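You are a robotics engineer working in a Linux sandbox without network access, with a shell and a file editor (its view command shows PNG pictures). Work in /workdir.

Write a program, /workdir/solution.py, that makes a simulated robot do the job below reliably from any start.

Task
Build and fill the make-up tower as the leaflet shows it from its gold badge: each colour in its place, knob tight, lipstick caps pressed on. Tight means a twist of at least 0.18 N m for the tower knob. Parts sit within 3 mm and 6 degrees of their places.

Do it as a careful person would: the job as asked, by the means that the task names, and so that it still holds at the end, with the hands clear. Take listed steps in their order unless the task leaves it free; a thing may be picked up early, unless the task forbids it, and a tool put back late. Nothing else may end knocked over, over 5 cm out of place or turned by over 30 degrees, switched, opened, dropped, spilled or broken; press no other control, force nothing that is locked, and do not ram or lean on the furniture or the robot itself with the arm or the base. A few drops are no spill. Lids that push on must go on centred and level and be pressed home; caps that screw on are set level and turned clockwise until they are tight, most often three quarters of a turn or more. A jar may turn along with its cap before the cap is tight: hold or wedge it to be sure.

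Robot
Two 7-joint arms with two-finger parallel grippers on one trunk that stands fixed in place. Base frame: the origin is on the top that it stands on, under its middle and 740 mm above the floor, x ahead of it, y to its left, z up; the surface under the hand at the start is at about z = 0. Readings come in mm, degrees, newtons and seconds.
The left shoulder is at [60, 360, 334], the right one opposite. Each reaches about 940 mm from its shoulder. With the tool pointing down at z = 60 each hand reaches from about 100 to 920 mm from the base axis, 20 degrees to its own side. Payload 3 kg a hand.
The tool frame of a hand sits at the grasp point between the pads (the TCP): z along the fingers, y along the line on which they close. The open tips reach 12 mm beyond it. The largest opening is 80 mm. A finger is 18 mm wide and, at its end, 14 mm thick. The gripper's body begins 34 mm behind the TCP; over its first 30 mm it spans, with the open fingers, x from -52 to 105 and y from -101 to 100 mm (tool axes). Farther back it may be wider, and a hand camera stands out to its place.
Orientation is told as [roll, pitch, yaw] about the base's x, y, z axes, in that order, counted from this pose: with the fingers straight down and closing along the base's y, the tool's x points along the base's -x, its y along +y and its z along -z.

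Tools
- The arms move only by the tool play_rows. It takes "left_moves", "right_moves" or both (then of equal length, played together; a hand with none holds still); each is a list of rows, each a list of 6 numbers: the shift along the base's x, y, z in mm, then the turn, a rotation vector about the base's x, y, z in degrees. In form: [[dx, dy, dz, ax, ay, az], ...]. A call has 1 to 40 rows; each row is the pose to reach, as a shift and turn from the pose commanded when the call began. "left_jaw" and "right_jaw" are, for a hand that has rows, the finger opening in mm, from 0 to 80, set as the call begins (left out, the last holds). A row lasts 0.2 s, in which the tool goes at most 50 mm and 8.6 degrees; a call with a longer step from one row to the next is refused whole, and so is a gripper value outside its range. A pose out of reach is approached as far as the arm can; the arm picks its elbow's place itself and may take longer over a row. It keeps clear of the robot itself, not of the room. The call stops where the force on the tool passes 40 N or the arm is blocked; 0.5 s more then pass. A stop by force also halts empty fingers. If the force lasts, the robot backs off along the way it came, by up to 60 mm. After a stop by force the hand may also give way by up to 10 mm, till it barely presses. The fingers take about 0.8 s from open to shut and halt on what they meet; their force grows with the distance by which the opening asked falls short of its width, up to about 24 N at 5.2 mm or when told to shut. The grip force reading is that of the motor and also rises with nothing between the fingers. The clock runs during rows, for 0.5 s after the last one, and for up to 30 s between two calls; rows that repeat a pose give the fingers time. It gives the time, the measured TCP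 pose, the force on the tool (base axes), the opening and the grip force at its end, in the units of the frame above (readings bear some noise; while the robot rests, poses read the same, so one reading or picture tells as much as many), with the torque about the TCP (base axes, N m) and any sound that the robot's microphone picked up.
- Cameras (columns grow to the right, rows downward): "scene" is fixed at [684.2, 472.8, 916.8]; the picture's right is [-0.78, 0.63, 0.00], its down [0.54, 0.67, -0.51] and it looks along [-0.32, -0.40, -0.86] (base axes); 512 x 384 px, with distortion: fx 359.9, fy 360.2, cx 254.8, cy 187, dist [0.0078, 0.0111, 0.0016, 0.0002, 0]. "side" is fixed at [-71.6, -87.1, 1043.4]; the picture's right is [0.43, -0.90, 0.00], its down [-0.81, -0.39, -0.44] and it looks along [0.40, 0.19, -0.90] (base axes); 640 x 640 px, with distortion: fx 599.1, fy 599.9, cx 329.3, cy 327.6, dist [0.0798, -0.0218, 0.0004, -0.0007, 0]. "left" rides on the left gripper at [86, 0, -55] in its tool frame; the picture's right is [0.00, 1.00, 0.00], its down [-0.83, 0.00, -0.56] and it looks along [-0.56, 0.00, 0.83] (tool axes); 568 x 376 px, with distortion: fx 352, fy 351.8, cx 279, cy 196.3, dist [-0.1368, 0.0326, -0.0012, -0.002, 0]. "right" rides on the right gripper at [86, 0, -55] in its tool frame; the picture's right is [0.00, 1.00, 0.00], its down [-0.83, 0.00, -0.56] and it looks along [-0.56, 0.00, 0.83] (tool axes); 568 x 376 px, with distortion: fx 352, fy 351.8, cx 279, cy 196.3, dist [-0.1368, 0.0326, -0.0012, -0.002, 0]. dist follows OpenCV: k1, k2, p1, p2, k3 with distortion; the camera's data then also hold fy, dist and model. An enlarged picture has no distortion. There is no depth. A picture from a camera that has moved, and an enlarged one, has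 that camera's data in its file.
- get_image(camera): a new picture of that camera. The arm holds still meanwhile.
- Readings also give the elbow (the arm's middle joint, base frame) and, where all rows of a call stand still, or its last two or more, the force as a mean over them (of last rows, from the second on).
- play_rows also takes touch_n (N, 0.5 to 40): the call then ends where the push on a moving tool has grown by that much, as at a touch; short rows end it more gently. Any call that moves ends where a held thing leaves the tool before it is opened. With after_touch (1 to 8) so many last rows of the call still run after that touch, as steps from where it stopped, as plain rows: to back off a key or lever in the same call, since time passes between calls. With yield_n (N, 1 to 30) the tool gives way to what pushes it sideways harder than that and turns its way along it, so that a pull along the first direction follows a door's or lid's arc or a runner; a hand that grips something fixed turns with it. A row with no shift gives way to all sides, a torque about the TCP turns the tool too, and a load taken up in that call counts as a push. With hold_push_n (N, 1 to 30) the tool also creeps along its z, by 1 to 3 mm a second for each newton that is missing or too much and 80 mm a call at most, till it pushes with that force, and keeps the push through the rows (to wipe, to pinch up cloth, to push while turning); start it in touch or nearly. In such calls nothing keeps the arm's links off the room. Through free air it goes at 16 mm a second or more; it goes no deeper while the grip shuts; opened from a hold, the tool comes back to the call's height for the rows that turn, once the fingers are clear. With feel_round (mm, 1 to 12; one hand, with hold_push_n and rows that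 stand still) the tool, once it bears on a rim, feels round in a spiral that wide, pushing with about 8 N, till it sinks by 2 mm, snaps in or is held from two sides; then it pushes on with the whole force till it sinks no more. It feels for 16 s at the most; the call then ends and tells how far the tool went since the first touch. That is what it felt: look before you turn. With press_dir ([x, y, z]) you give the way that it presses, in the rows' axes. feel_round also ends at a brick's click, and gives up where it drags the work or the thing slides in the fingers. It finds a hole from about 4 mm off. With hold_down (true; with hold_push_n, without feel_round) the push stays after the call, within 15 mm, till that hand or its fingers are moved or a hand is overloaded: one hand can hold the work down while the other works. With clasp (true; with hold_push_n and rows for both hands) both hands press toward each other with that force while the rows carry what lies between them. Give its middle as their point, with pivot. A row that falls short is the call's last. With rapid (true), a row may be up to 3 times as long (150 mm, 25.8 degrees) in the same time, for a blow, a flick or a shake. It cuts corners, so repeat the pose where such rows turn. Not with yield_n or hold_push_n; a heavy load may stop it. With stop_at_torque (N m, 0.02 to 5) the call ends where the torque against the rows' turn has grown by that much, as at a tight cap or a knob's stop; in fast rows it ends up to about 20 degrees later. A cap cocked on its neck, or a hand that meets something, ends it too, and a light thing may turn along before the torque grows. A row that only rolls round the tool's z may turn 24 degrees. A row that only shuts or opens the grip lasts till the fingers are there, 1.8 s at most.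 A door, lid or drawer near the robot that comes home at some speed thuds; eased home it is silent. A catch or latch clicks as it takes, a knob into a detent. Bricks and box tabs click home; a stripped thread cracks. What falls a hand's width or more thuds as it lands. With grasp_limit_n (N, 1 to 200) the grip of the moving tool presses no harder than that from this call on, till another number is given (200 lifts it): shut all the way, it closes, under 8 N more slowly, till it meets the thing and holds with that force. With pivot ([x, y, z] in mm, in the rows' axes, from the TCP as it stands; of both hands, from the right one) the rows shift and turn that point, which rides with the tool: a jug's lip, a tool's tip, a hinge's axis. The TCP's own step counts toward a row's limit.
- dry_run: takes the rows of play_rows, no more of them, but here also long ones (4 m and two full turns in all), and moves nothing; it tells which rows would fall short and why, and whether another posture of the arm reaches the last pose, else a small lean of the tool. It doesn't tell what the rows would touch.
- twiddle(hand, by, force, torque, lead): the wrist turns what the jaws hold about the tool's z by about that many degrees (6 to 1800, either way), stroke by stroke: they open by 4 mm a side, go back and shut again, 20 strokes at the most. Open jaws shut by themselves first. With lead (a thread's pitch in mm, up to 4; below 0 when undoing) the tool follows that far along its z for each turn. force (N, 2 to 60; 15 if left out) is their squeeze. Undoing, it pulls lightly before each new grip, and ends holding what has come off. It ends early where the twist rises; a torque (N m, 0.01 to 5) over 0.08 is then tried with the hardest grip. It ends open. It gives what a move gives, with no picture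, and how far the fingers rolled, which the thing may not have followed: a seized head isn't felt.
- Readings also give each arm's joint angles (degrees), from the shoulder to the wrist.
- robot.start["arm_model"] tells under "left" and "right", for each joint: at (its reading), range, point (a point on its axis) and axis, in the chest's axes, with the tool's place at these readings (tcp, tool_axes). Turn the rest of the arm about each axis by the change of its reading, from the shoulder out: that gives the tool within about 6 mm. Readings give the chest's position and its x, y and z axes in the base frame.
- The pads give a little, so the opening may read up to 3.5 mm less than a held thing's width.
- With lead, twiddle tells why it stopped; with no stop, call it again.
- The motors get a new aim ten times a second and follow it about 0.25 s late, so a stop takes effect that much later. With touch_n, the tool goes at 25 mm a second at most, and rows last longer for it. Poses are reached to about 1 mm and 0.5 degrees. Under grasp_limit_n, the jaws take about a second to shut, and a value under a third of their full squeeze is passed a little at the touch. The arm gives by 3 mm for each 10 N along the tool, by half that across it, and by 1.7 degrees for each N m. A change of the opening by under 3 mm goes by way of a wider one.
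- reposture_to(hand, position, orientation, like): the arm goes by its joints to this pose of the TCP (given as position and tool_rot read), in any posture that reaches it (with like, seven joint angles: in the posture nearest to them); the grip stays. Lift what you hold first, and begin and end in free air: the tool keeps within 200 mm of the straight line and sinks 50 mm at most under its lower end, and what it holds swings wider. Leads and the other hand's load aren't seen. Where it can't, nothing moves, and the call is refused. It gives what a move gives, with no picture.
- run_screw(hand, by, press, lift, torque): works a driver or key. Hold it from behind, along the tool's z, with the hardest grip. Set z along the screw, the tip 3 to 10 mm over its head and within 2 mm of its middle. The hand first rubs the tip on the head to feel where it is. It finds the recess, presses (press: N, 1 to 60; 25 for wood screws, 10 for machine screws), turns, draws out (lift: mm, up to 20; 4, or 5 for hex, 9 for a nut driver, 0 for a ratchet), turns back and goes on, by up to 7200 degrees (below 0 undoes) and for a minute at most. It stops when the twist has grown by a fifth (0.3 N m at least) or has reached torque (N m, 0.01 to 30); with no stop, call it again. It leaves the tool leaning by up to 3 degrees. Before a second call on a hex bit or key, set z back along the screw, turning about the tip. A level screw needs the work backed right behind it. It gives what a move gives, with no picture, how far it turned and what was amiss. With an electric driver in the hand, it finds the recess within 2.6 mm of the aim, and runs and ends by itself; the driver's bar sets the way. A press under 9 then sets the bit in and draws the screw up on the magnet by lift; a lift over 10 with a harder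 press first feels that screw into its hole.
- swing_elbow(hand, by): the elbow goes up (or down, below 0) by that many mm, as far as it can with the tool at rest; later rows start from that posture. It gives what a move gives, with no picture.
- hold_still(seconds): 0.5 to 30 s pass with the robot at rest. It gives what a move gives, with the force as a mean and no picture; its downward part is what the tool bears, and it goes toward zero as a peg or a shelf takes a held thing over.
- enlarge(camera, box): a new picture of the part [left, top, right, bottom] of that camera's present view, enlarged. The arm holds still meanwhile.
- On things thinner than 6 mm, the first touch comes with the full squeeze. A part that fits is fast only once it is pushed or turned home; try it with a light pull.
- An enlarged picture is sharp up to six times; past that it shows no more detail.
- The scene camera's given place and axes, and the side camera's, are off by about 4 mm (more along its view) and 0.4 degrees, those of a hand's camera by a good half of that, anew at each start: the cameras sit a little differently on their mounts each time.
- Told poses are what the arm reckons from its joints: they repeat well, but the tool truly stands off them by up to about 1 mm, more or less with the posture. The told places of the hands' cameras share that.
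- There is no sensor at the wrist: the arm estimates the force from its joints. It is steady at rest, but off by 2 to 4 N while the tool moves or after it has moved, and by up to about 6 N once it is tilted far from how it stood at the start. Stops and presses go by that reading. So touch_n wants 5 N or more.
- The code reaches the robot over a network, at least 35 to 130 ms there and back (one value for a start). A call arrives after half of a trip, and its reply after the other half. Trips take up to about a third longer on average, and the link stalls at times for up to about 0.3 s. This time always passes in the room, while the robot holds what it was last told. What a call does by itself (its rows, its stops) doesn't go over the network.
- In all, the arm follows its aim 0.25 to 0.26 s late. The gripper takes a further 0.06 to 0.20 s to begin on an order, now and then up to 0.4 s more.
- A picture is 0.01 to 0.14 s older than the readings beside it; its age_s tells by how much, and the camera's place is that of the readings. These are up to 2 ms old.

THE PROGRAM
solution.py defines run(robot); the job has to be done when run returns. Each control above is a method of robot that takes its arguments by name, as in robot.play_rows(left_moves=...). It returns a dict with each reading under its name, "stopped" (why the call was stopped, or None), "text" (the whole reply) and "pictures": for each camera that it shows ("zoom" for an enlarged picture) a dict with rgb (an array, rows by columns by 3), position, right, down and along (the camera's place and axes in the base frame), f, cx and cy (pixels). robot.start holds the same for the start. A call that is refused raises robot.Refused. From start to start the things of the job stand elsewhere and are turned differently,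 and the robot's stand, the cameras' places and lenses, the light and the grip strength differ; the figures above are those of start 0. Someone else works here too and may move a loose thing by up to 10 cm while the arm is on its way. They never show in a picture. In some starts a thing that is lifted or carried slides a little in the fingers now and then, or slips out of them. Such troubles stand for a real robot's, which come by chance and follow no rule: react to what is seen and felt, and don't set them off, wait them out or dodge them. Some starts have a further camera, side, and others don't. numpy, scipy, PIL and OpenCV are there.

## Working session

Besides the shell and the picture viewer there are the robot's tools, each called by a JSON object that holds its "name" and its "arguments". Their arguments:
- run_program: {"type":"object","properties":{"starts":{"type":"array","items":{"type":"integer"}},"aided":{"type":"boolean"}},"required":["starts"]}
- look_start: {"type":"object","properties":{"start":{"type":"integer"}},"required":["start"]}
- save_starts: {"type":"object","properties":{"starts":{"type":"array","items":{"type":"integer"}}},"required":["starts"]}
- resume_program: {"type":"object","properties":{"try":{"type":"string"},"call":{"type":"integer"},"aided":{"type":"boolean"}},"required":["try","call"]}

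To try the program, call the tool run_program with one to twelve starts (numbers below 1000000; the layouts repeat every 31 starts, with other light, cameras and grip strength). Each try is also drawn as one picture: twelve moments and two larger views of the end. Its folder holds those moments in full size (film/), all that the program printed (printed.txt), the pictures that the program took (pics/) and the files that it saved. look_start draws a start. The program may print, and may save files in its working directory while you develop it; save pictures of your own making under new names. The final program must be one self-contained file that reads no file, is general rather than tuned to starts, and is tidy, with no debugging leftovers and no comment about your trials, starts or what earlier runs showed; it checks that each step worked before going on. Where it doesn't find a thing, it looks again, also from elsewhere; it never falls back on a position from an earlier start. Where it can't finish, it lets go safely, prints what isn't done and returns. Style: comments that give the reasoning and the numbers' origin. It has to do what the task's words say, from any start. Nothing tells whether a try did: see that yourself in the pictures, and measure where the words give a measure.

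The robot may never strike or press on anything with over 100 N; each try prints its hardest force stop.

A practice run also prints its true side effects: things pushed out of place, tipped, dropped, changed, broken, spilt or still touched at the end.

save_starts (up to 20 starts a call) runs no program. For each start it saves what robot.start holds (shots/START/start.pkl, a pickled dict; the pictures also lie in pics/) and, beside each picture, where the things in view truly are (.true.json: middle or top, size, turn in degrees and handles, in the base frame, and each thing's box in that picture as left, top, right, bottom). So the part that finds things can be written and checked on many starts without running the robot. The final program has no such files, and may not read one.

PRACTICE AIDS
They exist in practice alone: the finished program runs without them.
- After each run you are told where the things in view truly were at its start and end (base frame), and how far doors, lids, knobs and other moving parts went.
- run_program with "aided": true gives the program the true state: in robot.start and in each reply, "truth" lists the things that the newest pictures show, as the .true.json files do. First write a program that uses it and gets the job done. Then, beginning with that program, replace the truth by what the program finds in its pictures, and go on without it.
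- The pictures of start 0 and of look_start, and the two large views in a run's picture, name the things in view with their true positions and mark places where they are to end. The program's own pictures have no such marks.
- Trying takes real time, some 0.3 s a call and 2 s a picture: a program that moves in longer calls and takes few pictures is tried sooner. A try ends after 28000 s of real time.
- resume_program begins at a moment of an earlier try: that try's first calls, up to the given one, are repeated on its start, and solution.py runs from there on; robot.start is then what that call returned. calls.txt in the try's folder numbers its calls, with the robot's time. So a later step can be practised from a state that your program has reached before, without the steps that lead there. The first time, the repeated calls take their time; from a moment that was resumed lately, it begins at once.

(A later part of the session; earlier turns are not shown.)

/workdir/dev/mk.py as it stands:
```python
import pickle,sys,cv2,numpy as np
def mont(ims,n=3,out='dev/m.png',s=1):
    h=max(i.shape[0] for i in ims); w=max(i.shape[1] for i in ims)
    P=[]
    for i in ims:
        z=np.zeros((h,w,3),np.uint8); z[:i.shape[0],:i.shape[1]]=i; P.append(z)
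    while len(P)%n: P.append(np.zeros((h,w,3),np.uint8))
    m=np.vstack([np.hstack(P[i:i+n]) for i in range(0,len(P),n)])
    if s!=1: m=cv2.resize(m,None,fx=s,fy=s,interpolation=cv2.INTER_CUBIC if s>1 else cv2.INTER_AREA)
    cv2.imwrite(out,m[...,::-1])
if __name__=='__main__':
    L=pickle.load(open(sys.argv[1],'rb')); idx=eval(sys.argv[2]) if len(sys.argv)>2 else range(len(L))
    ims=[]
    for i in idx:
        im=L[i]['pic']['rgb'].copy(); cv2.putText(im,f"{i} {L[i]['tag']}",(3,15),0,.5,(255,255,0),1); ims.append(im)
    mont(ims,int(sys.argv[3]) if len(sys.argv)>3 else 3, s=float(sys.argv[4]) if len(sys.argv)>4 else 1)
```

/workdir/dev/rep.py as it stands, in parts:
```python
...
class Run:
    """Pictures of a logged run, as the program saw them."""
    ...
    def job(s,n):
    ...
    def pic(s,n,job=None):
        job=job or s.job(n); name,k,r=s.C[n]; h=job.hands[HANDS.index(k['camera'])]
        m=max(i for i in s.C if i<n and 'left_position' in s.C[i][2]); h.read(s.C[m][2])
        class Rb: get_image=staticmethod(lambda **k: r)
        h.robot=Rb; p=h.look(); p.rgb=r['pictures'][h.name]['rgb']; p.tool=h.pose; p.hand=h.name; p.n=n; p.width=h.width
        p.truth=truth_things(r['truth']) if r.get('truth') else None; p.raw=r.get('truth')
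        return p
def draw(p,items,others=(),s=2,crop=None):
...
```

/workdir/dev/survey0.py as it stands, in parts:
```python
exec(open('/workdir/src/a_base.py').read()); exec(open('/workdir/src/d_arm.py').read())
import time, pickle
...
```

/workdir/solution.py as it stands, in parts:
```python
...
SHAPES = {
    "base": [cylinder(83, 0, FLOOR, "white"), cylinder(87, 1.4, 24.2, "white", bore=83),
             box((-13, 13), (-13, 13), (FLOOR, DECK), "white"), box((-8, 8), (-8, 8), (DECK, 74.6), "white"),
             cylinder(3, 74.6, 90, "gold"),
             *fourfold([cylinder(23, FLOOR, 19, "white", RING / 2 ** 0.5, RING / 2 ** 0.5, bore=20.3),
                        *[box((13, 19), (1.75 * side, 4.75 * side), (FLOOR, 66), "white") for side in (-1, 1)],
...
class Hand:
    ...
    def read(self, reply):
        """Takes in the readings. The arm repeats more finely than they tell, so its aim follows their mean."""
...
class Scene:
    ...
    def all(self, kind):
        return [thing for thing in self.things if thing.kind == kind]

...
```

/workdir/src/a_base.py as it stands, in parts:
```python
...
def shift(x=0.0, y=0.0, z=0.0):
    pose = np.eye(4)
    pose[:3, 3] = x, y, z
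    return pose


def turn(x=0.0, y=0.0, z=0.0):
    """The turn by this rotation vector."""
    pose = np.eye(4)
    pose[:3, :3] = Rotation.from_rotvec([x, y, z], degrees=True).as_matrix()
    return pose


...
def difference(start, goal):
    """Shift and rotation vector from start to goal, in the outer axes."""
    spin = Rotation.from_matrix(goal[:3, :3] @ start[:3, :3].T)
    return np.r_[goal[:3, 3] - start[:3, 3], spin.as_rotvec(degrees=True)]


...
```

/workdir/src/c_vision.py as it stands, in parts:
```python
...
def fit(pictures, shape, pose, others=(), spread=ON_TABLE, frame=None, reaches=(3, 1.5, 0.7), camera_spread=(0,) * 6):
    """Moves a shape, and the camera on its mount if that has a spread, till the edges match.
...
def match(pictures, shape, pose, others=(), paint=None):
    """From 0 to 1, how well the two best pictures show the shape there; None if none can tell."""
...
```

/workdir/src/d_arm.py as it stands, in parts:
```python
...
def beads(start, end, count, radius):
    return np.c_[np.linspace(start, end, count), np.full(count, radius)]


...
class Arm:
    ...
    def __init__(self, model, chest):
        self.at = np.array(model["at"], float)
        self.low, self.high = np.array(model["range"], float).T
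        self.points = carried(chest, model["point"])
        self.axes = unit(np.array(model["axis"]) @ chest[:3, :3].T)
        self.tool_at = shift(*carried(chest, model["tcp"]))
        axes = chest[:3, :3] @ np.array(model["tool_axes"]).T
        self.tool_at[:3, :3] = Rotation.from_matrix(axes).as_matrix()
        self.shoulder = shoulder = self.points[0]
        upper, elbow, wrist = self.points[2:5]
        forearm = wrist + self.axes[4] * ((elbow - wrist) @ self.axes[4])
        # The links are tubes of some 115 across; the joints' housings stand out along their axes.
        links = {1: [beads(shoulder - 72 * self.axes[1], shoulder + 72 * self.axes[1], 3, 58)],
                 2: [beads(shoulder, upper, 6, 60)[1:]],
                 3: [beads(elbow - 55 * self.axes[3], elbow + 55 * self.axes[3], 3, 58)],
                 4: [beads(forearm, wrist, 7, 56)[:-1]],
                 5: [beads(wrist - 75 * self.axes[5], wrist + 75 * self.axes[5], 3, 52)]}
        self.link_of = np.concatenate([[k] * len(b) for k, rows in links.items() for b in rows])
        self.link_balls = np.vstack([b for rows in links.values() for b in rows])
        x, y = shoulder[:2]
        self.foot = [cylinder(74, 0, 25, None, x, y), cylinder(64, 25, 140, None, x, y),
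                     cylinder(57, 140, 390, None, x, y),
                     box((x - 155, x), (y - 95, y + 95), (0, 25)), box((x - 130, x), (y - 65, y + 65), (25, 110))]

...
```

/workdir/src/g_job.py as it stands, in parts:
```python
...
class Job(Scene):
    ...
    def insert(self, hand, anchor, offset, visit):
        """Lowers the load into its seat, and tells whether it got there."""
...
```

```bash
cd /workdir; cat dev/build.py dev/harness.py dev/common.py dev/mock.py dev/blind.py dev/t14.py dev/see.py dev/rep.py dev/calls.py
```

```text
import sys
names=['a_base','b_parts','d_arm','c_vision','e_rig','f_scene','g_job']
if len(sys.argv)>1 and sys.argv[1]=='final':
    open('/workdir/solution.py','w').write(''.join(open(f'/workdir/src/{n}.py').read() for n in names))
else:
    extra=sys.argv[1] if len(sys.argv)>1 else ''
    s=''.join(open(f'/workdir/src/{n}.py').read() for n in names)+'\n'+open('/workdir/dev/harness.py').read()+'\n'+(open(extra).read() if extra else '')
    import re,base64
    m=re.search(r"^RESUME='(.*)'",s,re.M)
    if m: s=s.replace(m.group(0),'RESUME=%r'%base64.b64encode(open(m.group(1),'rb').read()))
    open('/workdir/solution.py','w').write(s)
# ======== development harness
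import pickle as _pk, time as _tm, sys as _sys, os as _os
def _fmt(v):
    if isinstance(v,np.ndarray) and v.shape==(4,4): return '<%.1f %.1f %.1f|%.1f%s>'%(*v[:3,3],heading(v),' s%.1f'%slant(v) if slant(v)>.05 else '')
    if isinstance(v,(np.ndarray,list,tuple)): return '['+' '.join(_fmt(x) for x in v)+']'
    if isinstance(v,(float,np.floating)): return ('%.2f' if abs(v)<3 else '%.1f')%v
    return str(v)
class Proxy:
    def __init__(s,robot,n=0): s.r=robot; s.start=robot.start; s.Refused=robot.Refused; s.n=n; s.last=None; s.npic=0; s.spent=0; s.t0=_tm.time(); s.simt=0
    def __getattr__(s,name):
        def f(**k):
            t=_tm.time(); r=getattr(s.r,name)(**k); s.spent+=_tm.time()-t; s.n+=1; s.last=r; s.simt=r.get('time',s.simt)
            with open('calls.pkl','ab') as o: _pk.dump((s.n,name,k,r),o)
            return r
        return f
_P=None
def note(*a):
    with open('notes.txt','a') as o: o.write('%d '%_P.n+' '.join(_fmt(x) for x in a)+'\n')
def snapshot(job,tag):
    d=dict(n=_P.n,start={k:v for k,v in _P.start.items() if k not in('pictures','text','truth')},done=len(STEPS)-len(_STEPS),
           things=[dict(kind=t.kind,pose=t.pose,on=job.things.index(t.on) if t.on else None) for t in job.things],
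           hands=[{k:((job.things.index(v) if v else None) if k=='load' else v) for k,v in vars(h).items() if k not in('robot','arm','resting')} for h in job.hands])
    _pk.dump(d,open(f'state_{_P.n:04d}_{tag}.pkl','wb'))
def restore(path):
    import base64; d=_pk.loads(base64.b64decode(path)); _P.start=d['start']; _P.n=d['n']
    job=Job(_P); job.things=[Thing(t['kind'],t['pose']) for t in d['things']]
    for x,t in zip(job.things,d['things']): x.on=None if t['on'] is None else job.things[t['on']]
    job.base=job.all('base')[0]; del _STEPS[:d['done']]
    for h,v in zip(job.hands,d['hands']):
        vars(h).update(v); h.load=job.things[h.load] if h.load is not None else None
    return job
RESUME=None
_STEPS=list(STEPS)
def main(job):
    try: job.build(_STEPS)
    except Trouble as t: print('Stopped:',t,len(_STEPS)); note('STOPPED',t)
    job.withdraw()
_pers=Job.persist; _again=Scene.find_again
def _persist(self,step,*a):
    snapshot(self,step.__name__+'_'+a[0].kind); return _pers(self,step,*a)
def _find_again(self,lost):
    snapshot(self,'lost%d'%self.things.index(lost)); return _again(self,lost)
Job.persist=_persist; Scene.find_again=_find_again
def run(robot):
    global _P
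    _P=Proxy(robot)
    job=restore(RESUME) if RESUME else Job(_P)
    try: main(job)
    except Exception:
        import traceback; note(traceback.format_exc()); print(traceback.format_exc().splitlines()[-1][:100])
    note('END real',round(_tm.time()-_P.t0),'in calls',round(_P.spent),'sim',_P.simt,'cpu',round(_tm.process_time()))
import pickle, glob, sys, re, time
sys.path.insert(0,'/workdir/dev')
from mk import mont
import os
for f in ('a_base','b_parts','d_arm','c_vision','e_rig','f_scene','g_job'):
    if os.path.exists(f'/workdir/src/{f}.py'): exec(compile(open(f'/workdir/src/{f}.py').read(),f'/workdir/src/{f}.py','exec'))
def kind_of(name):
    for k in ('base','fin','tray','cap','knob'):
        if name.endswith(k): return k
    return name.split()[0]
def truth_things(T):
    out=[]
    for t in T:
        k=kind_of(t['name']); c=t['centre']
        out.append((k,shift(c[0],c[1],t['foot_top_z'][0])@turn(z=t['yaw']-(90 if k=='base' else 0))))
    return out
def read_pose(r,h):
    T=shift(*r[h+'_position']); T[:3,:3]=Rotation.from_euler('xyz',r[h+'_tool_rot'],degrees=True).as_matrix(); return T@DOWN
SURV={int(re.search(r'start(\d+)',f).group(1)):f for f in glob.glob('/workdir/runs/01[01]_start*/log.pkl')}
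def note(*a): pass
"""Kinematic stand-in for the robot: python3 dev/mock.py '[0,1]' [blind] [events]"""
import sys,os,json,glob,pickle,time
sys.path.insert(0,'/workdir/dev')
from common import *
PAINTS['paper']=(2,2,2)
class Mock:
    Refused=RuntimeError
    def __init__(s,n,events=None):
        s.start=pickle.load(open(f'/workdir/shots/{n}/start.pkl','rb')); st=s.start; s.rng=rng=np.random.default_rng(n)
        T=[]
        for f in sorted(glob.glob(f'/workdir/shots/{n}/pics/*.true.json')):
            T+=[(k,p) for k,p in truth_things(json.load(open(f))['things']) if k in SHAPES and all(apart(p,q)>5 for _,q in T)]
        s.things=[Thing(k,p) for k,p in T]; fins=[p for k,p in T if k=='fin']
        r=fins[0].copy(); r[:3,3]=np.mean([p[:3,3] for p in fins],0)*[1,1,0]; s.things.append(Thing('fin rack',r))
        s.things.append(Thing('leaflet',shift(640,0,0)))
        s.arm={h:Arm(st['arm_model'][h],shift(*st['chest position'])) for h in HANDS}
        s.fixed=POST+[x for h in HANDS for x in s.arm[h].foot]
        for k in [k for k,v in SOUGHT.items() for _ in range(v.count-sum(t.kind==k for t in s.things))]:
            while True:
                p=shift(rng.uniform(120,520),rng.uniform(-450,100) if k not in POTS else rng.uniform(100,450),0)@turn(z=rng.uniform(0,180)*(k=='wooden rack'))
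                pts=carried(p,[[x,0,10] for x in ((-90,-45,0,45,90) if k=='wooden rack' else (0,))])
                if clearance(pts,np.zeros(len(pts)),s.solids(),90)>50: s.things.append(Thing(k,p)); break
        s.pose={h:read_pose(st,h) for h in HANDS}; s.q={h:np.array(st[h+'_joint angles']) for h in HANDS}
        s.w={h:80. for h in HANDS}; s.load={h:None for h in HANDS}; s.n=0; s.t=0; s.rays=None; s.events=events or {}; s.lifts=0; s.warn=[]
        s.base=next(t for t in s.things if t.kind=='base')
    def solids(s,*skip): return s.fixed+[x for t in s.things if t not in skip for x in t.solids()]
    def reply(s,stopped=None):
        r=dict(stopped=stopped,text='',time=s.t,heard=None)
        for h in HANDS:
            r[h+'_position']=s.pose[h][:3,3].tolist(); r[h+'_tool_rot']=Rotation.from_matrix((s.pose[h]@DOWN)[:3,:3]).as_euler('xyz',degrees=True).tolist()
            r[h+'_joint angles']=s.q[h].tolist(); r[h+'_width']=s.w[h]; r[h+'_force']=[0,0,0]; r[h+'_ft_torque']=[0,0,0]; r[h+'_finger_force']=20
        return r
    def follow(s,h,rows):
        q=s.q[h]; out=[]
        for row in rows:
            P=nudged(s.pose[h],np.array(row)); qq,ok=s.arm[h].solve(P[None],q[None],14,False); q=qq[0]
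            e=difference(s.arm[h].tool(qq)[0],P); out.append((P,q,np.abs(e).max()<2 and s.arm[h].slack(q)>-1))
        return out
    def dry_run(s,**k):
        s.n+=1; h=next(iter(k))[:-6]; F=s.follow(h,k[h+'_moves']); bad=[o for o in F if not o[2]]
        if bad: s.warn.append(f'{s.n} dry {h} {np.round(bad[0][0][:3,3])} {np.round(bad[0][1])}')
        return dict(text='would fall short' if bad else 'ok',stopped=None)
    def support(s,t):
        if apart(t.pose,s.base.pose)>80 or slant(t.pose)>20: return 4*(t.kind=='fin' and any(apart(t.pose,r.pose)<60 for r in s.things if r.kind=='fin rack'))
        return dict(fin=14,tray=70,knob=80,cap=110).get(t.kind,14 if t.kind in POTS else 76)
    def lowest(s,t): return min(edges(x,np.array([0,0,1e3]),4)[:,0,2].min() for x in t.solids())
    def play_rows(s,**k):
        s.n+=1; stopped=None
        for h in HANDS:
            if h+'_moves' not in k: continue
            rows=np.array(k[h+'_moves']); assert len(rows)<=40
            P=[s.pose[h]]+[nudged(s.pose[h],r) for r in rows]; d=np.array([difference(a,b) for a,b in zip(P,P[1:])])
            assert np.linalg.norm(d[:,:3],axis=1).max()<=50,d
            assert all(np.linalg.norm(x[3:])<=8.6 or (np.linalg.norm(x[3:])<=24 and np.linalg.norm(np.cross(x[3:],p[:3,2]))<.5) for x,p in zip(d,P)),d
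            if h+'_jaw' in k: s.jaw(h,k[h+'_jaw'])
            for P,q,ok in s.follow(h,rows):
                if not ok: s.warn.append(f'{s.n} {h} short {np.round(P[:3,3])} {np.round(q)}'); break
                up=P[2,3]-s.pose[h][2,3]; s.pose[h],s.q[h]=P,q; s.t+=.2
                t=s.load[h] and s.load[h][0]
                if t:
                    t.pose=P@s.load[h][1]; low=s.lowest(t)-s.support(t)
                    if low<0 and up<0 and ('touch_n' in k or 'hold_push_n' in k):
                        s.pose[h]=shift(z=-low)@P; t.pose=s.pose[h]@s.load[h][1]; stopped='touch' if 'touch_n' in k else None
                    if t.pose[2,3]>60 and s.lifts in s.events and up>0: stopped=s.event(h,s.events.pop(s.lifts))
                b=hand_balls(s.w[h]); near=[x for x in s.things if x is t or distance(P[:3,3],x.solids()[0]._replace(bore=0))<8 or x.kind=='tray' and apart(x.pose,P)<50 and P[2,3]-x.pose[2,3]<45]
                g=clearance(carried(P,b[:,:3]),b[:,3],[TABLE]+s.solids(*near))
                if g<-.3: s.warn.append(f'{s.n} {h} hit {g:.1f} {np.round(P[:3,3])}')
                if stopped: break
            if 'stop_at_torque' in k and not stopped and s.rng.random()<.5: stopped='torque'
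        s.t+=.5; return s.reply(stopped)
    def event(s,h,e):
        t=s.load[h][0]
        if e=='slide': s.load[h]=(t,shift(0,0,3)@turn(y=8)@s.load[h][1]); return None
        s.load[h]=None; s.w[h]=0
        while True:
            p=shift(*(t.pose[:2,3]+s.rng.normal(0,50,2)))@turn(z=s.rng.uniform(0,360))
            if clearance(carried(p,[[0,0,10]]),np.zeros(1),s.solids(t),90)>(60 if t.kind in('tray','fin') else 45): break
        t.pose=p@RESTS[t.kind][e]; return 'the held thing left the tool'
    def jaw(s,h,w):
        P=s.pose[h]
        if s.load[h] and w>s.w[h]:
            t=s.load[h][0]; t.pose=shift(z=s.support(t)-s.lowest(t))@t.pose; s.load[h]=None
        if s.load[h]: return
        if w<s.w[h]:
            ys=np.arange(-s.w[h]/2,s.w[h]/2,.1); pts=carried(P,np.c_[0*ys,ys,0*ys+PAD])
            for t in s.things:
                inside=ys[np.min([distance(pts,x) for x in t.solids()],0)<0]
                if len(inside) and t.kind in HANDLING and np.ptp(inside)>w:
                    t.pose=P@shift(y=-(inside[0]+inside[-1])/2)@inverse(P)@t.pose; s.load[h]=(t,inverse(P)@t.pose); s.w[h]=np.ptp(inside)-.6; s.lifts+=1; return
        s.w[h]=w
    def twiddle(s,hand,**k): s.n+=1; s.jaw(hand,s.w[hand]+8); return s.reply()
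    def hold_still(s,**k): s.n+=1; return s.reply()
    def get_image(s,camera):
        s.n+=1; d=dict(s.start['pictures'][camera]); M=shift(86,0,-55); M[:3,:3]=np.column_stack([[0,1,0],[-.8273,0,-.5618],[-.5618,0,.8273]]); P=s.pose[camera]; C=P@M
        d.update(position=C[:3,3],right=C[:3,0],down=C[:3,1],along=C[:3,2])
        if BLIND: d['rgb']=np.full((8,8,3),100,np.uint8); return dict(pictures={camera:d})
        if s.rays is None:
            g=np.stack(np.meshgrid(np.arange(568.),np.arange(376.)),-1).reshape(-1,1,2)
            u=cv2.undistortPoints(g,np.array([[d['f'],0,d['cx']],[0,d['fy'],d['cy']],[0,0,1]]),d['dist'])[:,0]; s.rays=unit(np.c_[u,np.ones(len(u))])
        w=s.w[camera]/2; S=s.solids()+placed(P,[box((-9,9),(k*w,k*(w+14)),(-34,12)) for k in(-1,1)])
        S+=placed(s.base.pose,[b for a in range(-9,10,3) for b in placed(turn(z=a),[box((86,87.4),(-2.5,2.5),(3,22),'gold')])])
        S=[x._replace(paint='paper') if x.half.max()==215 else x for x in S if np.linalg.norm(x.pose[:3,3]-C[:3,3])<900]
        which,nor,_=cast(C[:3,3],s.rays@C[:3,:3].T,S)
        col=np.nan_to_num(np.array([PAINTS[x.paint] for x in S]+[(1,1,1)]),nan=.3); col[[x.paint=='black' for x in S]+[False]]=.25
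        im=col[which]*(.55+.45*nor[:,2:].clip(0)+.08*nor[:,:1])*110
        d['rgb']=np.clip(cv2.GaussianBlur(im.reshape(376,568,3),(0,0),.6)+s.rng.normal(0,1.5,(376,568,3)),0,255).astype(np.uint8)
        return dict(pictures={camera:d})
def _fmt(v):
    if isinstance(v,np.ndarray) and v.shape==(4,4): return '<%.1f %.1f %.1f|%.1f%s>'%(*v[:3,3],heading(v),' s%.1f'%slant(v) if slant(v)>.05 else '')
    if isinstance(v,(np.ndarray,list,tuple)): return '['+' '.join(_fmt(x) for x in v)+']'
    if isinstance(v,(float,np.floating)): return ('%.2f' if abs(v)<3 else '%.1f')%v
    return str(v)
if __name__=='__main__':
    BLIND='blind' in sys.argv; events=eval(sys.argv[-1]) if '{' in sys.argv[-1] else {}
    import common
    for n in eval(sys.argv[1]):
        R=Mock(n,dict(events)); t0=time.time(); log=open(f'/tmp/mock{n}.txt','w',buffering=1)
        common.note=lambda *a: log.write('%d '%R.n+' '.join(_fmt(x) for x in a)+'\n')
        job=Job(R); Hand.calibrate=lambda s,p:None
        if BLIND:
            exec(open('/workdir/dev/blind.py').read())
        try: job.build(list(STEPS)); job.withdraw(); res='ok'
        except Exception:
            import traceback; res=traceback.format_exc()[-700:]
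        print(n,res,'calls',R.n,'sim',round(R.t),'cpu',round(time.time()-t0),R.warn[:3],flush=True)
def _survey():
    job.things=[Thing(t.kind,t.pose.copy()) for t in R.things]; job.base=job.all('base')[0]
    for f in job.all('fin'): f.on=job.all('fin rack')[0]
def _locate(thing,pictures,radius): return thing.pose,1
job.survey=_survey; job.locate=_locate; job.see_load=lambda hand:None
common.fit=lambda p,s,pose,*a,**k:(pose,None)
import sys; sys.path.insert(0,'/workdir/dev')
from mock import *
import mock; mock.BLIND=True
def why(job,hand,thing,seat):
    H=HANDLING[thing.kind]; places=np.array([turn(z=360*k/H.turns) for k in range(H.turns)])
    tools=((seat@places)[None]@np.array(H.grips)[:,None]).reshape(-1,4,4); leans=np.repeat([round(slant(g@DOWN))*int(np.sign(g[2,0]+1e-9)) for g in H.grips],len(places))
    st=np.repeat(tools[:,None],7,1); st[...,2,3]+=[0,10,22,36,55,80,80]; st[:,-1,2,3]=np.maximum(st[:,-1,2,3],TRAVEL)
    b=hand_balls(H.width+4); C=b[:,:3]@st[...,:3,:3].swapaxes(-1,-2)+st[...,None,:3,3]
    tower=[s for t in job.things if t.root() is job.base for s in t.solids()]+[TABLE]
    g0=clearance(C,b[:,3],tower).min(1); ok=np.flatnonzero(g0>.5)
    gp=clearance(C[ok],b[:,3],POST).min(1); gf=clearance(C[ok],b[:,3],[s for h in job.hands for s in h.arm.foot]).min(1)
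    gt=clearance(C[ok],b[:,3],[s for t in job.things if t.root() is not job.base and t is not thing for s in t.solids()]).min(1)
    P=st[ok][:,[0,-2,-1]].reshape(-1,4,4); q,re=hand.arm.solve(P,hand.arm.seeds(P),25); c,r=hand.arm.balls(q,b[b[:,3]>20])
    oth=(clearance(c[:,11:],r[11:],job.other(hand).resting,70)-20).reshape(-1,3).min(1); pole=clearance(c[:,11:],r[11:],POST[-1:],50).reshape(-1,3).min(1); lf=clearance(c[:,11:],r[11:],job.all('leaflet')[0].solids(),50).reshape(-1,3).min(1)
    re=re.reshape(-1,3).all(1); rolled=np.ptp(q[:,6].reshape(-1,3),axis=1)>90
    bad=np.c_[gp-.5,gf-.5,gt-.5,oth-10,pole-10,lf-10,re*50-40,50-rolled*70]; k=np.minimum(bad,0).sum(1).argmax()
    return f'{hand.name[0]} lean {leans[ok][k]} '+' '.join(f'{n}={v:.0f}' for n,v in zip('post foot things other pole leaflet reach rolled'.split(),bad[k]) if v<0)
for n in eval(sys.argv[1]):
    R=Mock(n); job=Job(R); job.things=[Thing(t.kind,t.pose.copy()) for t in R.things]; job.base=job.all('base')[0]
    for seat in STEPS:
        A=job.all(seat.anchor)[0]; T=[t for t in job.all(seat.kind) if not t.on]; G=HANDLING[seat.kind].grips
        if not any(e for h in job.hands for e in job.visits(h,T[0],A.pose@seat.offset,G,False)):
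            print(n,mock._fmt(job.base.pose),seat.kind,round(heading(A.pose@seat.offset)),*[why(job,h,T[0],A.pose@seat.offset) for h in job.hands],sep=' | ',flush=True)
        T[0].pose,T[0].on=A.pose@seat.offset,A
        if seat.kind=='knob':
            try: h,a,b=job.stroke(T[0]); a-b<200 and print(n,'stroke',a-b)
            except Trouble: print(n,mock._fmt(job.base.pose),'no stroke')
# python3 dev/see.py run '[49,51]' cols scale [crop x0,y0,x1,y1]
import sys; sys.path.insert(0,'/workdir/dev')
from calls import calls
from mk import *
import glob
d=glob.glob(f'/workdir/runs/{sys.argv[1]}*')[0]; want=list(eval(sys.argv[2])); s=float(sys.argv[4]) if len(sys.argv)>4 else 1
C={n:r for n,name,k,r in calls(d)}; ims=[]
for n in want:
    for p in C[n]['pictures'].values():
        im=(255*(p['rgb']/255.)**.8).astype(np.uint8)
        if len(sys.argv)>5: x0,y0,x1,y1=eval(sys.argv[5]); im=im[y0:y1,x0:x1]
        im=cv2.resize(im,None,fx=s,fy=s,interpolation=cv2.INTER_CUBIC if s>1 else cv2.INTER_AREA); cv2.putText(im,str(n),(3,15),0,.5,(255,255,0),1); ims.append(im)
mont(ims,int(sys.argv[3]) if len(sys.argv)>3 else 3)
from common import *
from calls import calls
class Run:
    """Pictures of a logged run, as the program saw them."""
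    def __init__(s,pat):
        s.d=glob.glob(f'/workdir/runs/{pat}')[0]; s.C={n:(name,k,r) for n,name,k,r in calls(s.d)}
        s.states={int(os.path.basename(f)[6:10]):pickle.load(open(f,'rb')) for f in glob.glob(s.d+'/state_*.pkl')}
    def state(s,n):
        ks=[k for k in s.states if k<=n]; return s.states[max(ks) if ks else min(s.states)]
    def job(s,n):
        d=s.state(n)
        class Rb: start=d['start']
        job=Job(Rb)
        job.things=[Thing(t['kind'],t['pose']) for t in d['things']]
        for x,t in zip(job.things,d['things']): x.on=job.all('base')[0] if t.get('seated') else None if t.get('on') is None else job.things[t['on']]
        job.base=job.all('base')[0]
        if not hasattr(s,'cal'):
            s.cal={}
            for h in job.hands:
                ns=[n for n,(name,k,r) in s.C.items() if name=='get_image' and k['camera']==h.name]
                if len(ns) and min(s.C)<5:
                    P=[s.pic(n,job) for n in ns[:12]]; h.width=80; h.calibrate(P[:5]); s.cal[h.name]=dict(mount=h.mount,greys=h.greys,offsets=h.offsets)
                else: s.cal[h.name]={k:d['hands'][HANDS.index(h.name)][k] for k in('mount','greys','offsets')}
        for h in job.hands: vars(h).update({k:(list(v) if k!='mount' else v) for k,v in s.cal[h.name].items()})
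        return job
    def pic(s,n,job=None):
        job=job or s.job(n); name,k,r=s.C[n]; h=job.hands[HANDS.index(k['camera'])]
        m=max(i for i in s.C if i<n and 'left_position' in s.C[i][2]); h.read(s.C[m][2])
        class Rb: get_image=staticmethod(lambda **k: r)
        h.robot=Rb; p=h.look(); p.rgb=r['pictures'][h.name]['rgb']; p.tool=h.pose; p.hand=h.name; p.n=n; p.width=h.width
        p.truth=truth_things(r['truth']) if r.get('truth') else None; p.raw=r.get('truth')
        return p
def draw(p,items,others=(),s=2,crop=None):
    im=cv2.resize((255*(p.rgb/255.)**.75).astype(np.uint8),None,fx=s,fy=s,interpolation=cv2.INTER_CUBIC)
    for shape,pose in items:
        o=Outline(p,shape,pose,list(others)); px=p.pixels(carried(pose,o.points))
        if not o.count: continue
        f=o.found(px[None],o.normals*np.maximum(.6*o.scale,1.3)[:,None])[0]
        for (u,v),x in zip((px+.5)*s-.5,f): cv2.circle(im,(int(round(u)),int(round(v))),0 if s<3 else 1,(0,255,0) if x>.2 else (255,255,0) if x>-.1 else (255,0,0),-1)
    if crop: im=im[int(crop[1]*s):int(crop[3]*s),int(crop[0]*s):int(crop[2]*s)].copy()
    cv2.putText(im,str(p.n),(3,15),0,.5,(255,255,0),1); return im
def near(p,kind,pose): return min((q for k,q in p.truth if k==kind),key=lambda q:np.linalg.norm(q[:3,3]-pose[:3,3]))
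import pickle,sys,numpy as np
def calls(d):
    out=[]
    with open(d+'/calls.pkl','rb') as f:
        while True:
            try: out.append(pickle.load(f))
            except EOFError: return out
if __name__=='__main__':
    a,b=int(sys.argv[2]),int(sys.argv[3])
    for n,name,k,r in calls(sys.argv[1]):
        if a<=n<=b:
            h='left' if 'left_moves' in k or k.get('hand')=='left' else 'right'
            kk={x:((len(v),np.round(v[-1],1).tolist()) if x.endswith('moves') else v) for x,v in k.items()}
            print(n,name,kk,'->',r.get('stopped'),*([r[h+x] for x in('_position','_tool_rot','_force','_ft_torque','_width')] if h+'_position' in r else [r['text'][:300] if name=='dry_run' else '']),{x:v for x,v in r.items() if not x.startswith(('left','right','chest','text','pictures','truth','stopped','time','taken'))} or '')
```

```bash
cd /workdir; python3 - <<'E'
s=open('src/d_arm.py').read()
s=s.replace("5: [beads(wrist - 75 * self.axes[5], wrist + 75 * self.axes[5], 3, 52)]}","5: [beads(wrist - 75 * self.axes[5], wrist + 10 * self.axes[5], 3, 52)]}")
open('src/d_arm.py','w').write(s)
E
python3 dev/build.py; python3 -c "import ast;ast.parse(open('solution.py').read())"; OMP_NUM_THREADS=1 timeout 500 python3 dev/mock.py '[2]' blind
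```

```text
2 ok calls 350 sim 478 cpu 35 []
```

{"name": "run_program", "arguments": {"starts": [1,4], "aided": true}}

```text
start 1: the program ran to its end; ended at 116 s after 52 calls; force stops 0; side effects: tower fin3 is still touched; picture: runs/019_start1/film.png
truly, at the start (base frame, mm): make-up tower base middle [350.0, 0.0, 45.0], turned -90.0 degrees; divider fin middle [158.0, 170.0, 32.0], turned -100.0 degrees; blue night cream pot middle [224.0, -56.0, 17.0], turned -101.0 degrees; red lipstick middle [453.0, -189.0, 32.0], turned -50.0 degrees; divider fin middle [191.0, 164.0, 32.0], turned -100.0 degrees; green clay mask pot middle [374.0, 445.0, 17.0], turned 105.0 degrees; pink lipstick middle [404.0, -330.0, 32.0], turned -176.0 degrees; divider fin middle [225.0, 158.0, 32.0], turned -100.0 degrees; yellow lip butter pot middle [308.0, 312.0, 17.0], turned -83.0 degrees; purple lipstick middle [215.0, -130.0, 32.0], turned 76.0 degrees; divider fin middle [258.0, 152.0, 32.0], turned -100.0 degrees; black eye gel pot middle [477.0, 349.0, 17.0], turned -138.0 degrees; orange lipstick middle [475.0, -279.0, 32.0], turned -17.0 degrees; lipstick tray middle [478.0, 206.0, 11.0], turned -91.0 degrees; gold lipstick cap middle [534.0, 40.0, 19.0], turned -117.0 degrees; gold lipstick cap middle [198.0, -360.0, 19.0], turned 40.0 degrees
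truly, at the end (base frame, mm): make-up tower base middle [346.0, -9.0, 45.0], turned -93.0 degrees; divider fin middle [158.0, 170.0, 32.0], turned -101.0 degrees; blue night cream pot middle [224.0, -56.0, 17.0], turned -101.0 degrees; red lipstick middle [453.0, -189.0, 32.0], turned -50.0 degrees; divider fin middle [191.0, 164.0, 32.0], turned -101.0 degrees; green clay mask pot middle [374.0, 445.0, 17.0], turned 105.0 degrees; pink lipstick middle [404.0, -330.0, 32.0], turned -176.0 degrees; divider fin middle [225.0, 158.0, 32.0], turned -101.0 degrees; yellow lip butter pot middle [308.0, 312.0, 17.0], turned -83.0 degrees; purple lipstick middle [215.0, -130.0, 32.0], turned 76.0 degrees; divider fin middle [297.0, -7.0, 121.0], turned 177.0 degrees; black eye gel pot middle [477.0, 349.0, 17.0], turned -138.0 degrees; orange lipstick middle [475.0, -279.0, 32.0], turned -17.0 degrees; lipstick tray middle [478.0, 206.0, 11.0], turned -91.0 degrees; gold lipstick cap middle [534.0, 40.0, 19.0], turned -117.0 degrees; gold lipstick cap middle [198.0, -360.0, 19.0], turned 40.0 degrees
Stopped: there is no place to put it down 18
<run_path>.Trouble: there is no place to put it down

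start 4: the program ran to its end; ended at 143 s after 73 calls; force stops 0; side effects: tower fin2 is still touched; picture: runs/019_start4/film.png
truly, at the start (base frame, mm): make-up tower base middle [471.0, 35.0, 45.0], turned 175.0 degrees; divider fin middle [246.0, 216.0, 32.0], turned -109.0 degrees; blue night cream pot middle [294.0, -11.0, 17.0], turned -39.0 degrees; red lipstick middle [481.0, -325.0, 32.0], turned 56.0 degrees; divider fin middle [278.0, 205.0, 32.0], turned -109.0 degrees; green clay mask pot middle [233.0, 388.0, 17.0], turned -140.0 degrees; pink lipstick middle [320.0, -134.0, 32.0], turned -167.0 degrees; divider fin middle [311.0, 194.0, 32.0], turned -109.0 degrees; yellow lip butter pot middle [229.0, 111.0, 17.0], turned -126.0 degrees; purple lipstick middle [300.0, -434.0, 32.0], turned 41.0 degrees; divider fin middle [343.0, 183.0, 32.0], turned -109.0 degrees; black eye gel pot middle [382.0, 428.0, 17.0], turned 3.0 degrees; orange lipstick middle [261.0, 49.0, 32.0], turned 74.0 degrees; lipstick tray middle [509.0, 229.0, 11.0], turned -78.0 degrees; gold lipstick cap middle [162.0, -236.0, 19.0], turned 24.0 degrees; gold lipstick cap middle [512.0, -212.0, 19.0], turned -160.0 degrees
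truly, at the end (base frame, mm): make-up tower base middle [468.0, 29.0, 45.0], turned 174.0 degrees; divider fin middle [246.0, 216.0, 32.0], turned -109.0 degrees; blue night cream pot middle [294.0, -11.0, 17.0], turned -39.0 degrees; red lipstick middle [481.0, -325.0, 32.0], turned 56.0 degrees; divider fin middle [278.0, 205.0, 32.0], turned -109.0 degrees; green clay mask pot middle [233.0, 388.0, 17.0], turned -140.0 degrees; pink lipstick middle [320.0, -134.0, 32.0], turned -167.0 degrees; divider fin middle [420.0, 34.0, 111.0], turned 173.0 degrees; yellow lip butter pot middle [229.0, 111.0, 17.0], turned -126.0 degrees; purple lipstick middle [300.0, -434.0, 32.0], turned 41.0 degrees; divider fin middle [473.0, 75.0, 42.0], turned -96.0 degrees; black eye gel pot middle [382.0, 428.0, 17.0], turned 3.0 degrees; orange lipstick middle [261.0, 49.0, 32.0], turned 74.0 degrees; lipstick tray middle [509.0, 229.0, 11.0], turned -78.0 degrees; gold lipstick cap middle [162.0, -236.0, 19.0], turned 24.0 degrees; gold lipstick cap middle [512.0, -212.0, 19.0], turned -160.0 degrees
Stopped: there is no place to put it down 17
<run_path>.Trouble: there is no place to put it down
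```

```bash
cd /workdir; cat runs/019_start1/notes.txt | cut -c1-220; echo; tail -n +18 runs/019_start4/notes.txt | cut -c1-220
```

```text
22 base <612.0 40.0 0.0|-2.0> [[0.54 <348.7 -0.6 0.0|2.1>] [0.05 <-0.6 -723.0 0.0|-0.0>] [0.01 <-6.5 208.8 0.0|-0.0>]]
22 tray [[0.59 <476.9 205.0 0.0|-1.1>] [0.07 <-35.6 -701.6 0.0|55.7>]]
22 fin rack [[0.70 <206.8 160.8 0.0|79.4>] [0.01 <-21.4 672.7 0.0|97.0>]]
22 wooden rack [[0.97 <258.7 -240.4 0.0|89.9>] [0.53 <-93.2 -476.8 0.0|90.0>]]
22 yellow [[0.96 <306.8 311.9 0.0|-0.1>] [0.13 <187.9 -369.2 0.0|0.1>]]
22 green [[0.83 <373.1 445.1 0.0|1.0>] [0.01 <135.3 -164.2 0.0|0.0>]]
22 blue [[0.94 <222.8 -56.2 0.0|1.4>]]
22 red [[0.67 <451.6 -190.9 0.0|0.5>] [0.67 <451.6 -191.0 0.0|0.5>]]
22 orange [[0.54 <473.0 -281.2 0.0|0.5>] [0.06 <499.7 657.7 0.0|-0.0>]]
22 pink [[0.67 <402.7 -330.8 0.0|0.3>] [0.66 <402.8 -330.8 0.0|0.2>]]
22 purple [[0.27 <214.1 -130.9 0.0|0.1>] [0.27 <214.1 -131.0 0.0|0.1>]]
22 knob [[0.83 <488.7 -114.9 0.0|0.3>] [0.35 <193.6 -361.0 0.0|0.3>]]
22 cap [[0.88 <196.9 -360.5 0.0|0.8>] [0.87 <532.7 39.0 0.0|0.9>] [0.86 <372.2 -113.2 0.0|0.8>] [0.79 <142.9 -154.6 0.0|-0.0>] [0.06 <209.7 658.1 0.0|-0.0>]]
22 black [[0.85 <475.8 348.0 0.0|1.0>] [0.85 <475.8 348.0 0.0|0.9>]]
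29 badge <349.5 0.3 0.0|89.9> [0.00 0.00 0.00 0.00] 0.64
32 badge <349.4 0.1 0.0|89.9> [0.00 0.92 0.00 0.00] 0.63
32 plan fin right <256.9 151.4 4.0|79.4> 0.00 3.5 1.08 11 [0.00 0.00 1.00]
37 locate fin [2.16 0.01 0.07 0.00 0.00 0.19] 0.74
39 locate fin [-0.12 0.10 0.45 0.00 0.00 -0.18] 0.87
41 grasp None 2.40 [0.57 -0.20 0.10 -0.23 -0.16 0.10] [1.00 -1.50 3.4]
45 in hand [-0.49 0.00 -0.63 -0.00 -0.34 -0.01] 0.86 0.92 2.40
45 locate base [0.86 -0.55 -0.16 0.00 0.00 -0.13] 0.62
47 in hand [-0.50 0.01 -0.62 0.02 -0.35 -0.01] 0.90 0.89 2.40
47 locate base [0.18 -0.08 -0.37 0.00 0.00 -0.00] 0.62
48 down True [0.50 -0.40 0.27 0.26 -0.05 -0.08] [-0.60 -0.30 1.30] None
49 SLID [23.4 -0.02 -13.0 -0.07 36.4 -0.06] 0.11 0.49 2.40
50 FELT None [-3.6 -3.5 5.1 1.81 36.0 -3.4] [5.7 5.1 5.7] None
51 SLID [9.5 0.52 6.2 -0.54 24.5 0.20] 0.51 0.80 2.40
52 ASIDE
52 TROUBLE Trouble('there is no place to put it down')
52 ASIDE
52 TROUBLE Trouble('there is no place to put it down')
52 ASIDE
52 TROUBLE Trouble('there is no place to put it down')
52 ASIDE
52 TROUBLE Trouble('there is no place to put it down')
52 ASIDE
52 TROUBLE Trouble('there is no place to put it down')
52 ASIDE
52 TROUBLE Trouble('there is no place to put it down')
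52 ASIDE
52 TROUBLE Trouble('there is no place to put it down')
52 STOPPED there is no place to put it down
52 Traceback (most recent call last):
  File "solution.py", line 1576, in run
    try: main(job)
         ~~~~^^^^^
  File "solution.py", line 1565, in main
    job.withdraw()
    ~~~~~~~~~~~~^^
  File "solution.py", line 1515, in withdraw
    self.set_aside(hand)
    ~~~~~~~~~~~~~~^^^^^^
  File "solution.py", line 1340, in set_aside
    raise Trouble("there is no place to put it down")
<run_path>.Trouble: there is no place to put it down

52 END real 175 in calls 145 sim 115.9 cpu 31

36 locate fin [-0.02 0.01 0.29 0.00 0.00 -0.06] 0.92
38 grasp None 2.40 [-0.03 0.12 -0.30 0.03 -0.22 -0.05] [-1.10 -0.50 0.20]
42 in hand [-0.17 0.02 -0.23 -0.05 -0.13 0.09] 0.89 0.89 2.40
42 locate base [-0.43 1.15 -0.20 0.00 0.00 0.10] 0.36
44 in hand [-0.19 0.02 -0.21 -0.04 -0.20 0.08] 0.84 0.70 2.40
44 locate base [0.01 -0.16 -0.24 0.00 0.00 0.08] 0.37
45 down True [-0.26 -0.52 -0.04 0.01 0.00 -0.11] [0.40 -2.10 0.30] None
46 in hand [-0.00 -0.00 -0.00 -0.00 0.00 -0.00] 0 0 2.40
49 locate base [0.20 -0.21 -0.25 0.00 0.00 0.16] 0.38
49 locate fin [-0.28 -0.72 0.11 0.00 0.00 -0.38] 0.54
49 DONE 1
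49 plan fin right <311.8 194.7 4.0|70.8> 0.00 3.4 1.09 11 [0.00 0.00 1.00]
53 locate fin [-1.42 -0.65 0.09 0.00 0.00 0.07] 0.77
55 locate fin [0.19 0.17 -0.25 0.00 0.00 -0.01] 0.92
57 grasp None 2.40 [-0.01 -0.03 -0.50 -0.13 -0.06 0.21] [-0.40 -0.70 0.50]
61 in hand [0.03 -0.09 -0.36 0.01 0.04 0.08] 0.87 0.89 2.40
61 locate base [0.10 -0.08 -0.37 0.00 0.00 -0.29] 0.54
63 in hand [0.03 -0.07 -0.36 -0.01 0.08 0.07] 0.88 0.87 2.40
63 locate base [0.15 0.04 -0.39 0.00 0.00 -0.03] 0.55
64 down True [0.85 -0.07 -0.47 0.04 0.07 0.18] [-2.00 -0.10 2.70] None
65 SLID [23.1 -0.16 -12.1 0.07 35.5 -0.20] -0.07 0.64 2.40
66 FELT None [-2.88 -2.77 4.3 3.9 35.1 -0.77] [2.90 3.2 2.80] None
67 SLID [3.1 -0.01 -4.7 -0.04 7.2 -0.08] 0.61 0.78 2.40
68 ASIDE
69 TROUBLE OutOfReach('the right hand has no way there')
69 ASIDE
70 TROUBLE OutOfReach('the right hand has no way there')
70 ASIDE
71 TROUBLE OutOfReach('the right hand has no way there')
71 ASIDE
72 TROUBLE OutOfReach('the right hand has no way there')
72 ASIDE
73 TROUBLE OutOfReach('the right hand has no way there')
73 ASIDE
73 TROUBLE Trouble('there is no place to put it down')
73 ASIDE
73 TROUBLE Trouble('there is no place to put it down')
73 ASIDE
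73 TROUBLE Trouble('there is no place to put it down')
73 ASIDE
73 TROUBLE Trouble('there is no place to put it down')
73 ASIDE
73 TROUBLE Trouble('there is no place to put it down')
73 ASIDE
73 TROUBLE Trouble('there is no place to put it down')
73 STOPPED there is no place to put it down
73 Traceback (most recent call last):
  File "solution.py", line 1576, in run
    try: main(job)
         ~~~~^^^^^
  File "solution.py", line 1565, in main
    job.withdraw()
    ~~~~~~~~~~~~^^
  File "solution.py", line 1515, in withdraw
    self.set_aside(hand)
    ~~~~~~~~~~~~~~^^^^^^
  File "solution.py", line 1340, in set_aside
    raise Trouble("there is no place to put it down")
<run_path>.Trouble: there is no place to put it down

73 END real 229 in calls 191 sim 142.4 cpu 38
```

```bash
cd /workdir; python3 dev/calls.py runs/019_start1 43 52 | cut -c1-400; python3 dev/see.py 019_start1 '[45,47,49,51]' 2 1.2
```

```text
43 dry_run {'right_moves': (6, [42.3, -151.2, -70.0, 0.0, -0.0, -79.5])} -> None every row is in reach {'every row is in reach': ''}
44 play_rows {'right_moves': (15, [42.3, -151.2, 34.0, 0.0, -0.0, -79.5])} -> None [301.0, 0.4, 161.7] [-0.2, 0.0, 0.2] [-1.0, 0.4, 0.8] [0.03, -0.21, 0.08] 2.4 
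45 get_image {'camera': 'right'} -> None  
46 play_rows {'right_moves': (1, [-1.6, -0.5, -28.0, 0.0, 0.0, -0.2])} -> None [300.0, 0.2, 133.6] [0.3, -0.1, -0.3] [1.4, 1.8, 0.4] [0.02, 0.07, -0.06] 2.4 
47 get_image {'camera': 'right'} -> None  
48 play_rows {'right_moves': (29, [2.6, -0.2, -78.5, -0.1, 0.0, 0.0]), 'touch_n': 7.0} -> stopped in row 29 (right hand): the force on the tool changed by as much as was asked; the commanded pose now lies on the row's line, as far along as the tool got [302.9, -0.7, 57.8] [0.2, 0.0, -0.3] [-0.6, -0.3, 1.3] [0.05, -0.17, 0.08] 2.4 
49 get_image {'camera': 'right'} -> None  
50 play_rows {'right_moves': (5, [0.0, 0.0, 0.0, 0.0, 0.0, 0.0]), 'hold_push_n': 9, 'feel_round': 3, 'press_dir': [np.float64(-0.0), np.float64(-0.0), np.float64(-1.0)]} -> None [299.6, -3.8, 57.5] [0.4, -0.3, -3.9] [5.7, 5.1, 5.7] [0.01, 0.04, 0.0] 2.4 {'the right tool went since the first touch': [-3.2, -3.8, -0.2]}
51 get_image {'camera': 'right'} -> None  
52 play_rows {'right_moves': (11, [0.0, 0.0, 82.2, 0.0, 0.0, 0.0])} -> None [297.3, -7.2, 136.8] [-0.1, -0.1, -3.4] [-0.2, -0.9, 1.5] [0.27, -0.21, -0.05] 2.4 
```

View /workdir/dev/m.png

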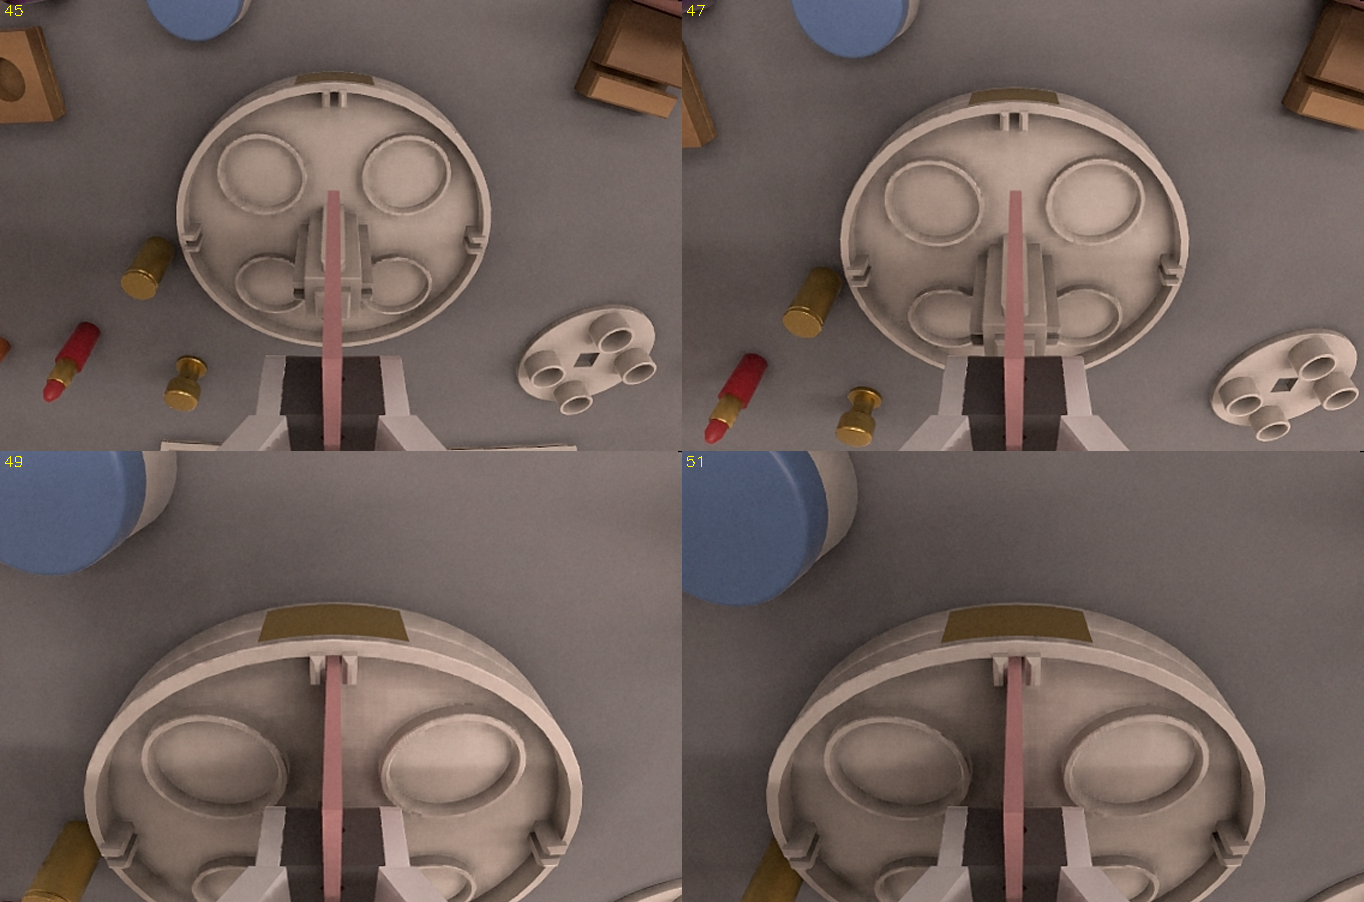

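```bash
cd /workdir; cat > dev/t16.py <<'E'
import sys; sys.path.insert(0,'/workdir/dev')
from rep import *
R=Run('019_start1'); job=R.job(40)
base=job.base; base.pose=shift(350.4,-.5,0)@turn(z=179.8)
ims=[]
p=R.pic(49,job); h=job.hands[1]
fin=base.pose@STEPS[0].offset
others=job.others(*job.all('fin'))
print(difference(p.tool,fin))
pose=fit([p],base.shape,base.pose,job.others(base))[0]; print(difference(base.pose,pose)); base.pose=pose; fin=base.pose@STEPS[0].offset
others=job.others(*job.all('fin'))
print(match([p],SHAPES['fin'],fin,others))
ims.append(draw(p,[(SHAPES['fin'],fin)],others,4,(220,130,340,376)))
ims.append(draw(p,[],others,4,(220,130,340,376)))
p=R.pic(47,job)
ims.append(draw(p,[],others,4,(220,130,340,376)))
mont(ims,3)
E
OMP_NUM_THREADS=1 python3 dev/t16.py
```

```text
[-5.85562681e-01  6.08512077e-02 -4.36878718e+01  1.79839128e+02
 -8.57686465e-01  5.61917575e-02]
[0.58285508 0.19159531 0.         0.         0.         0.00370171]
-0.01904950092408566
```

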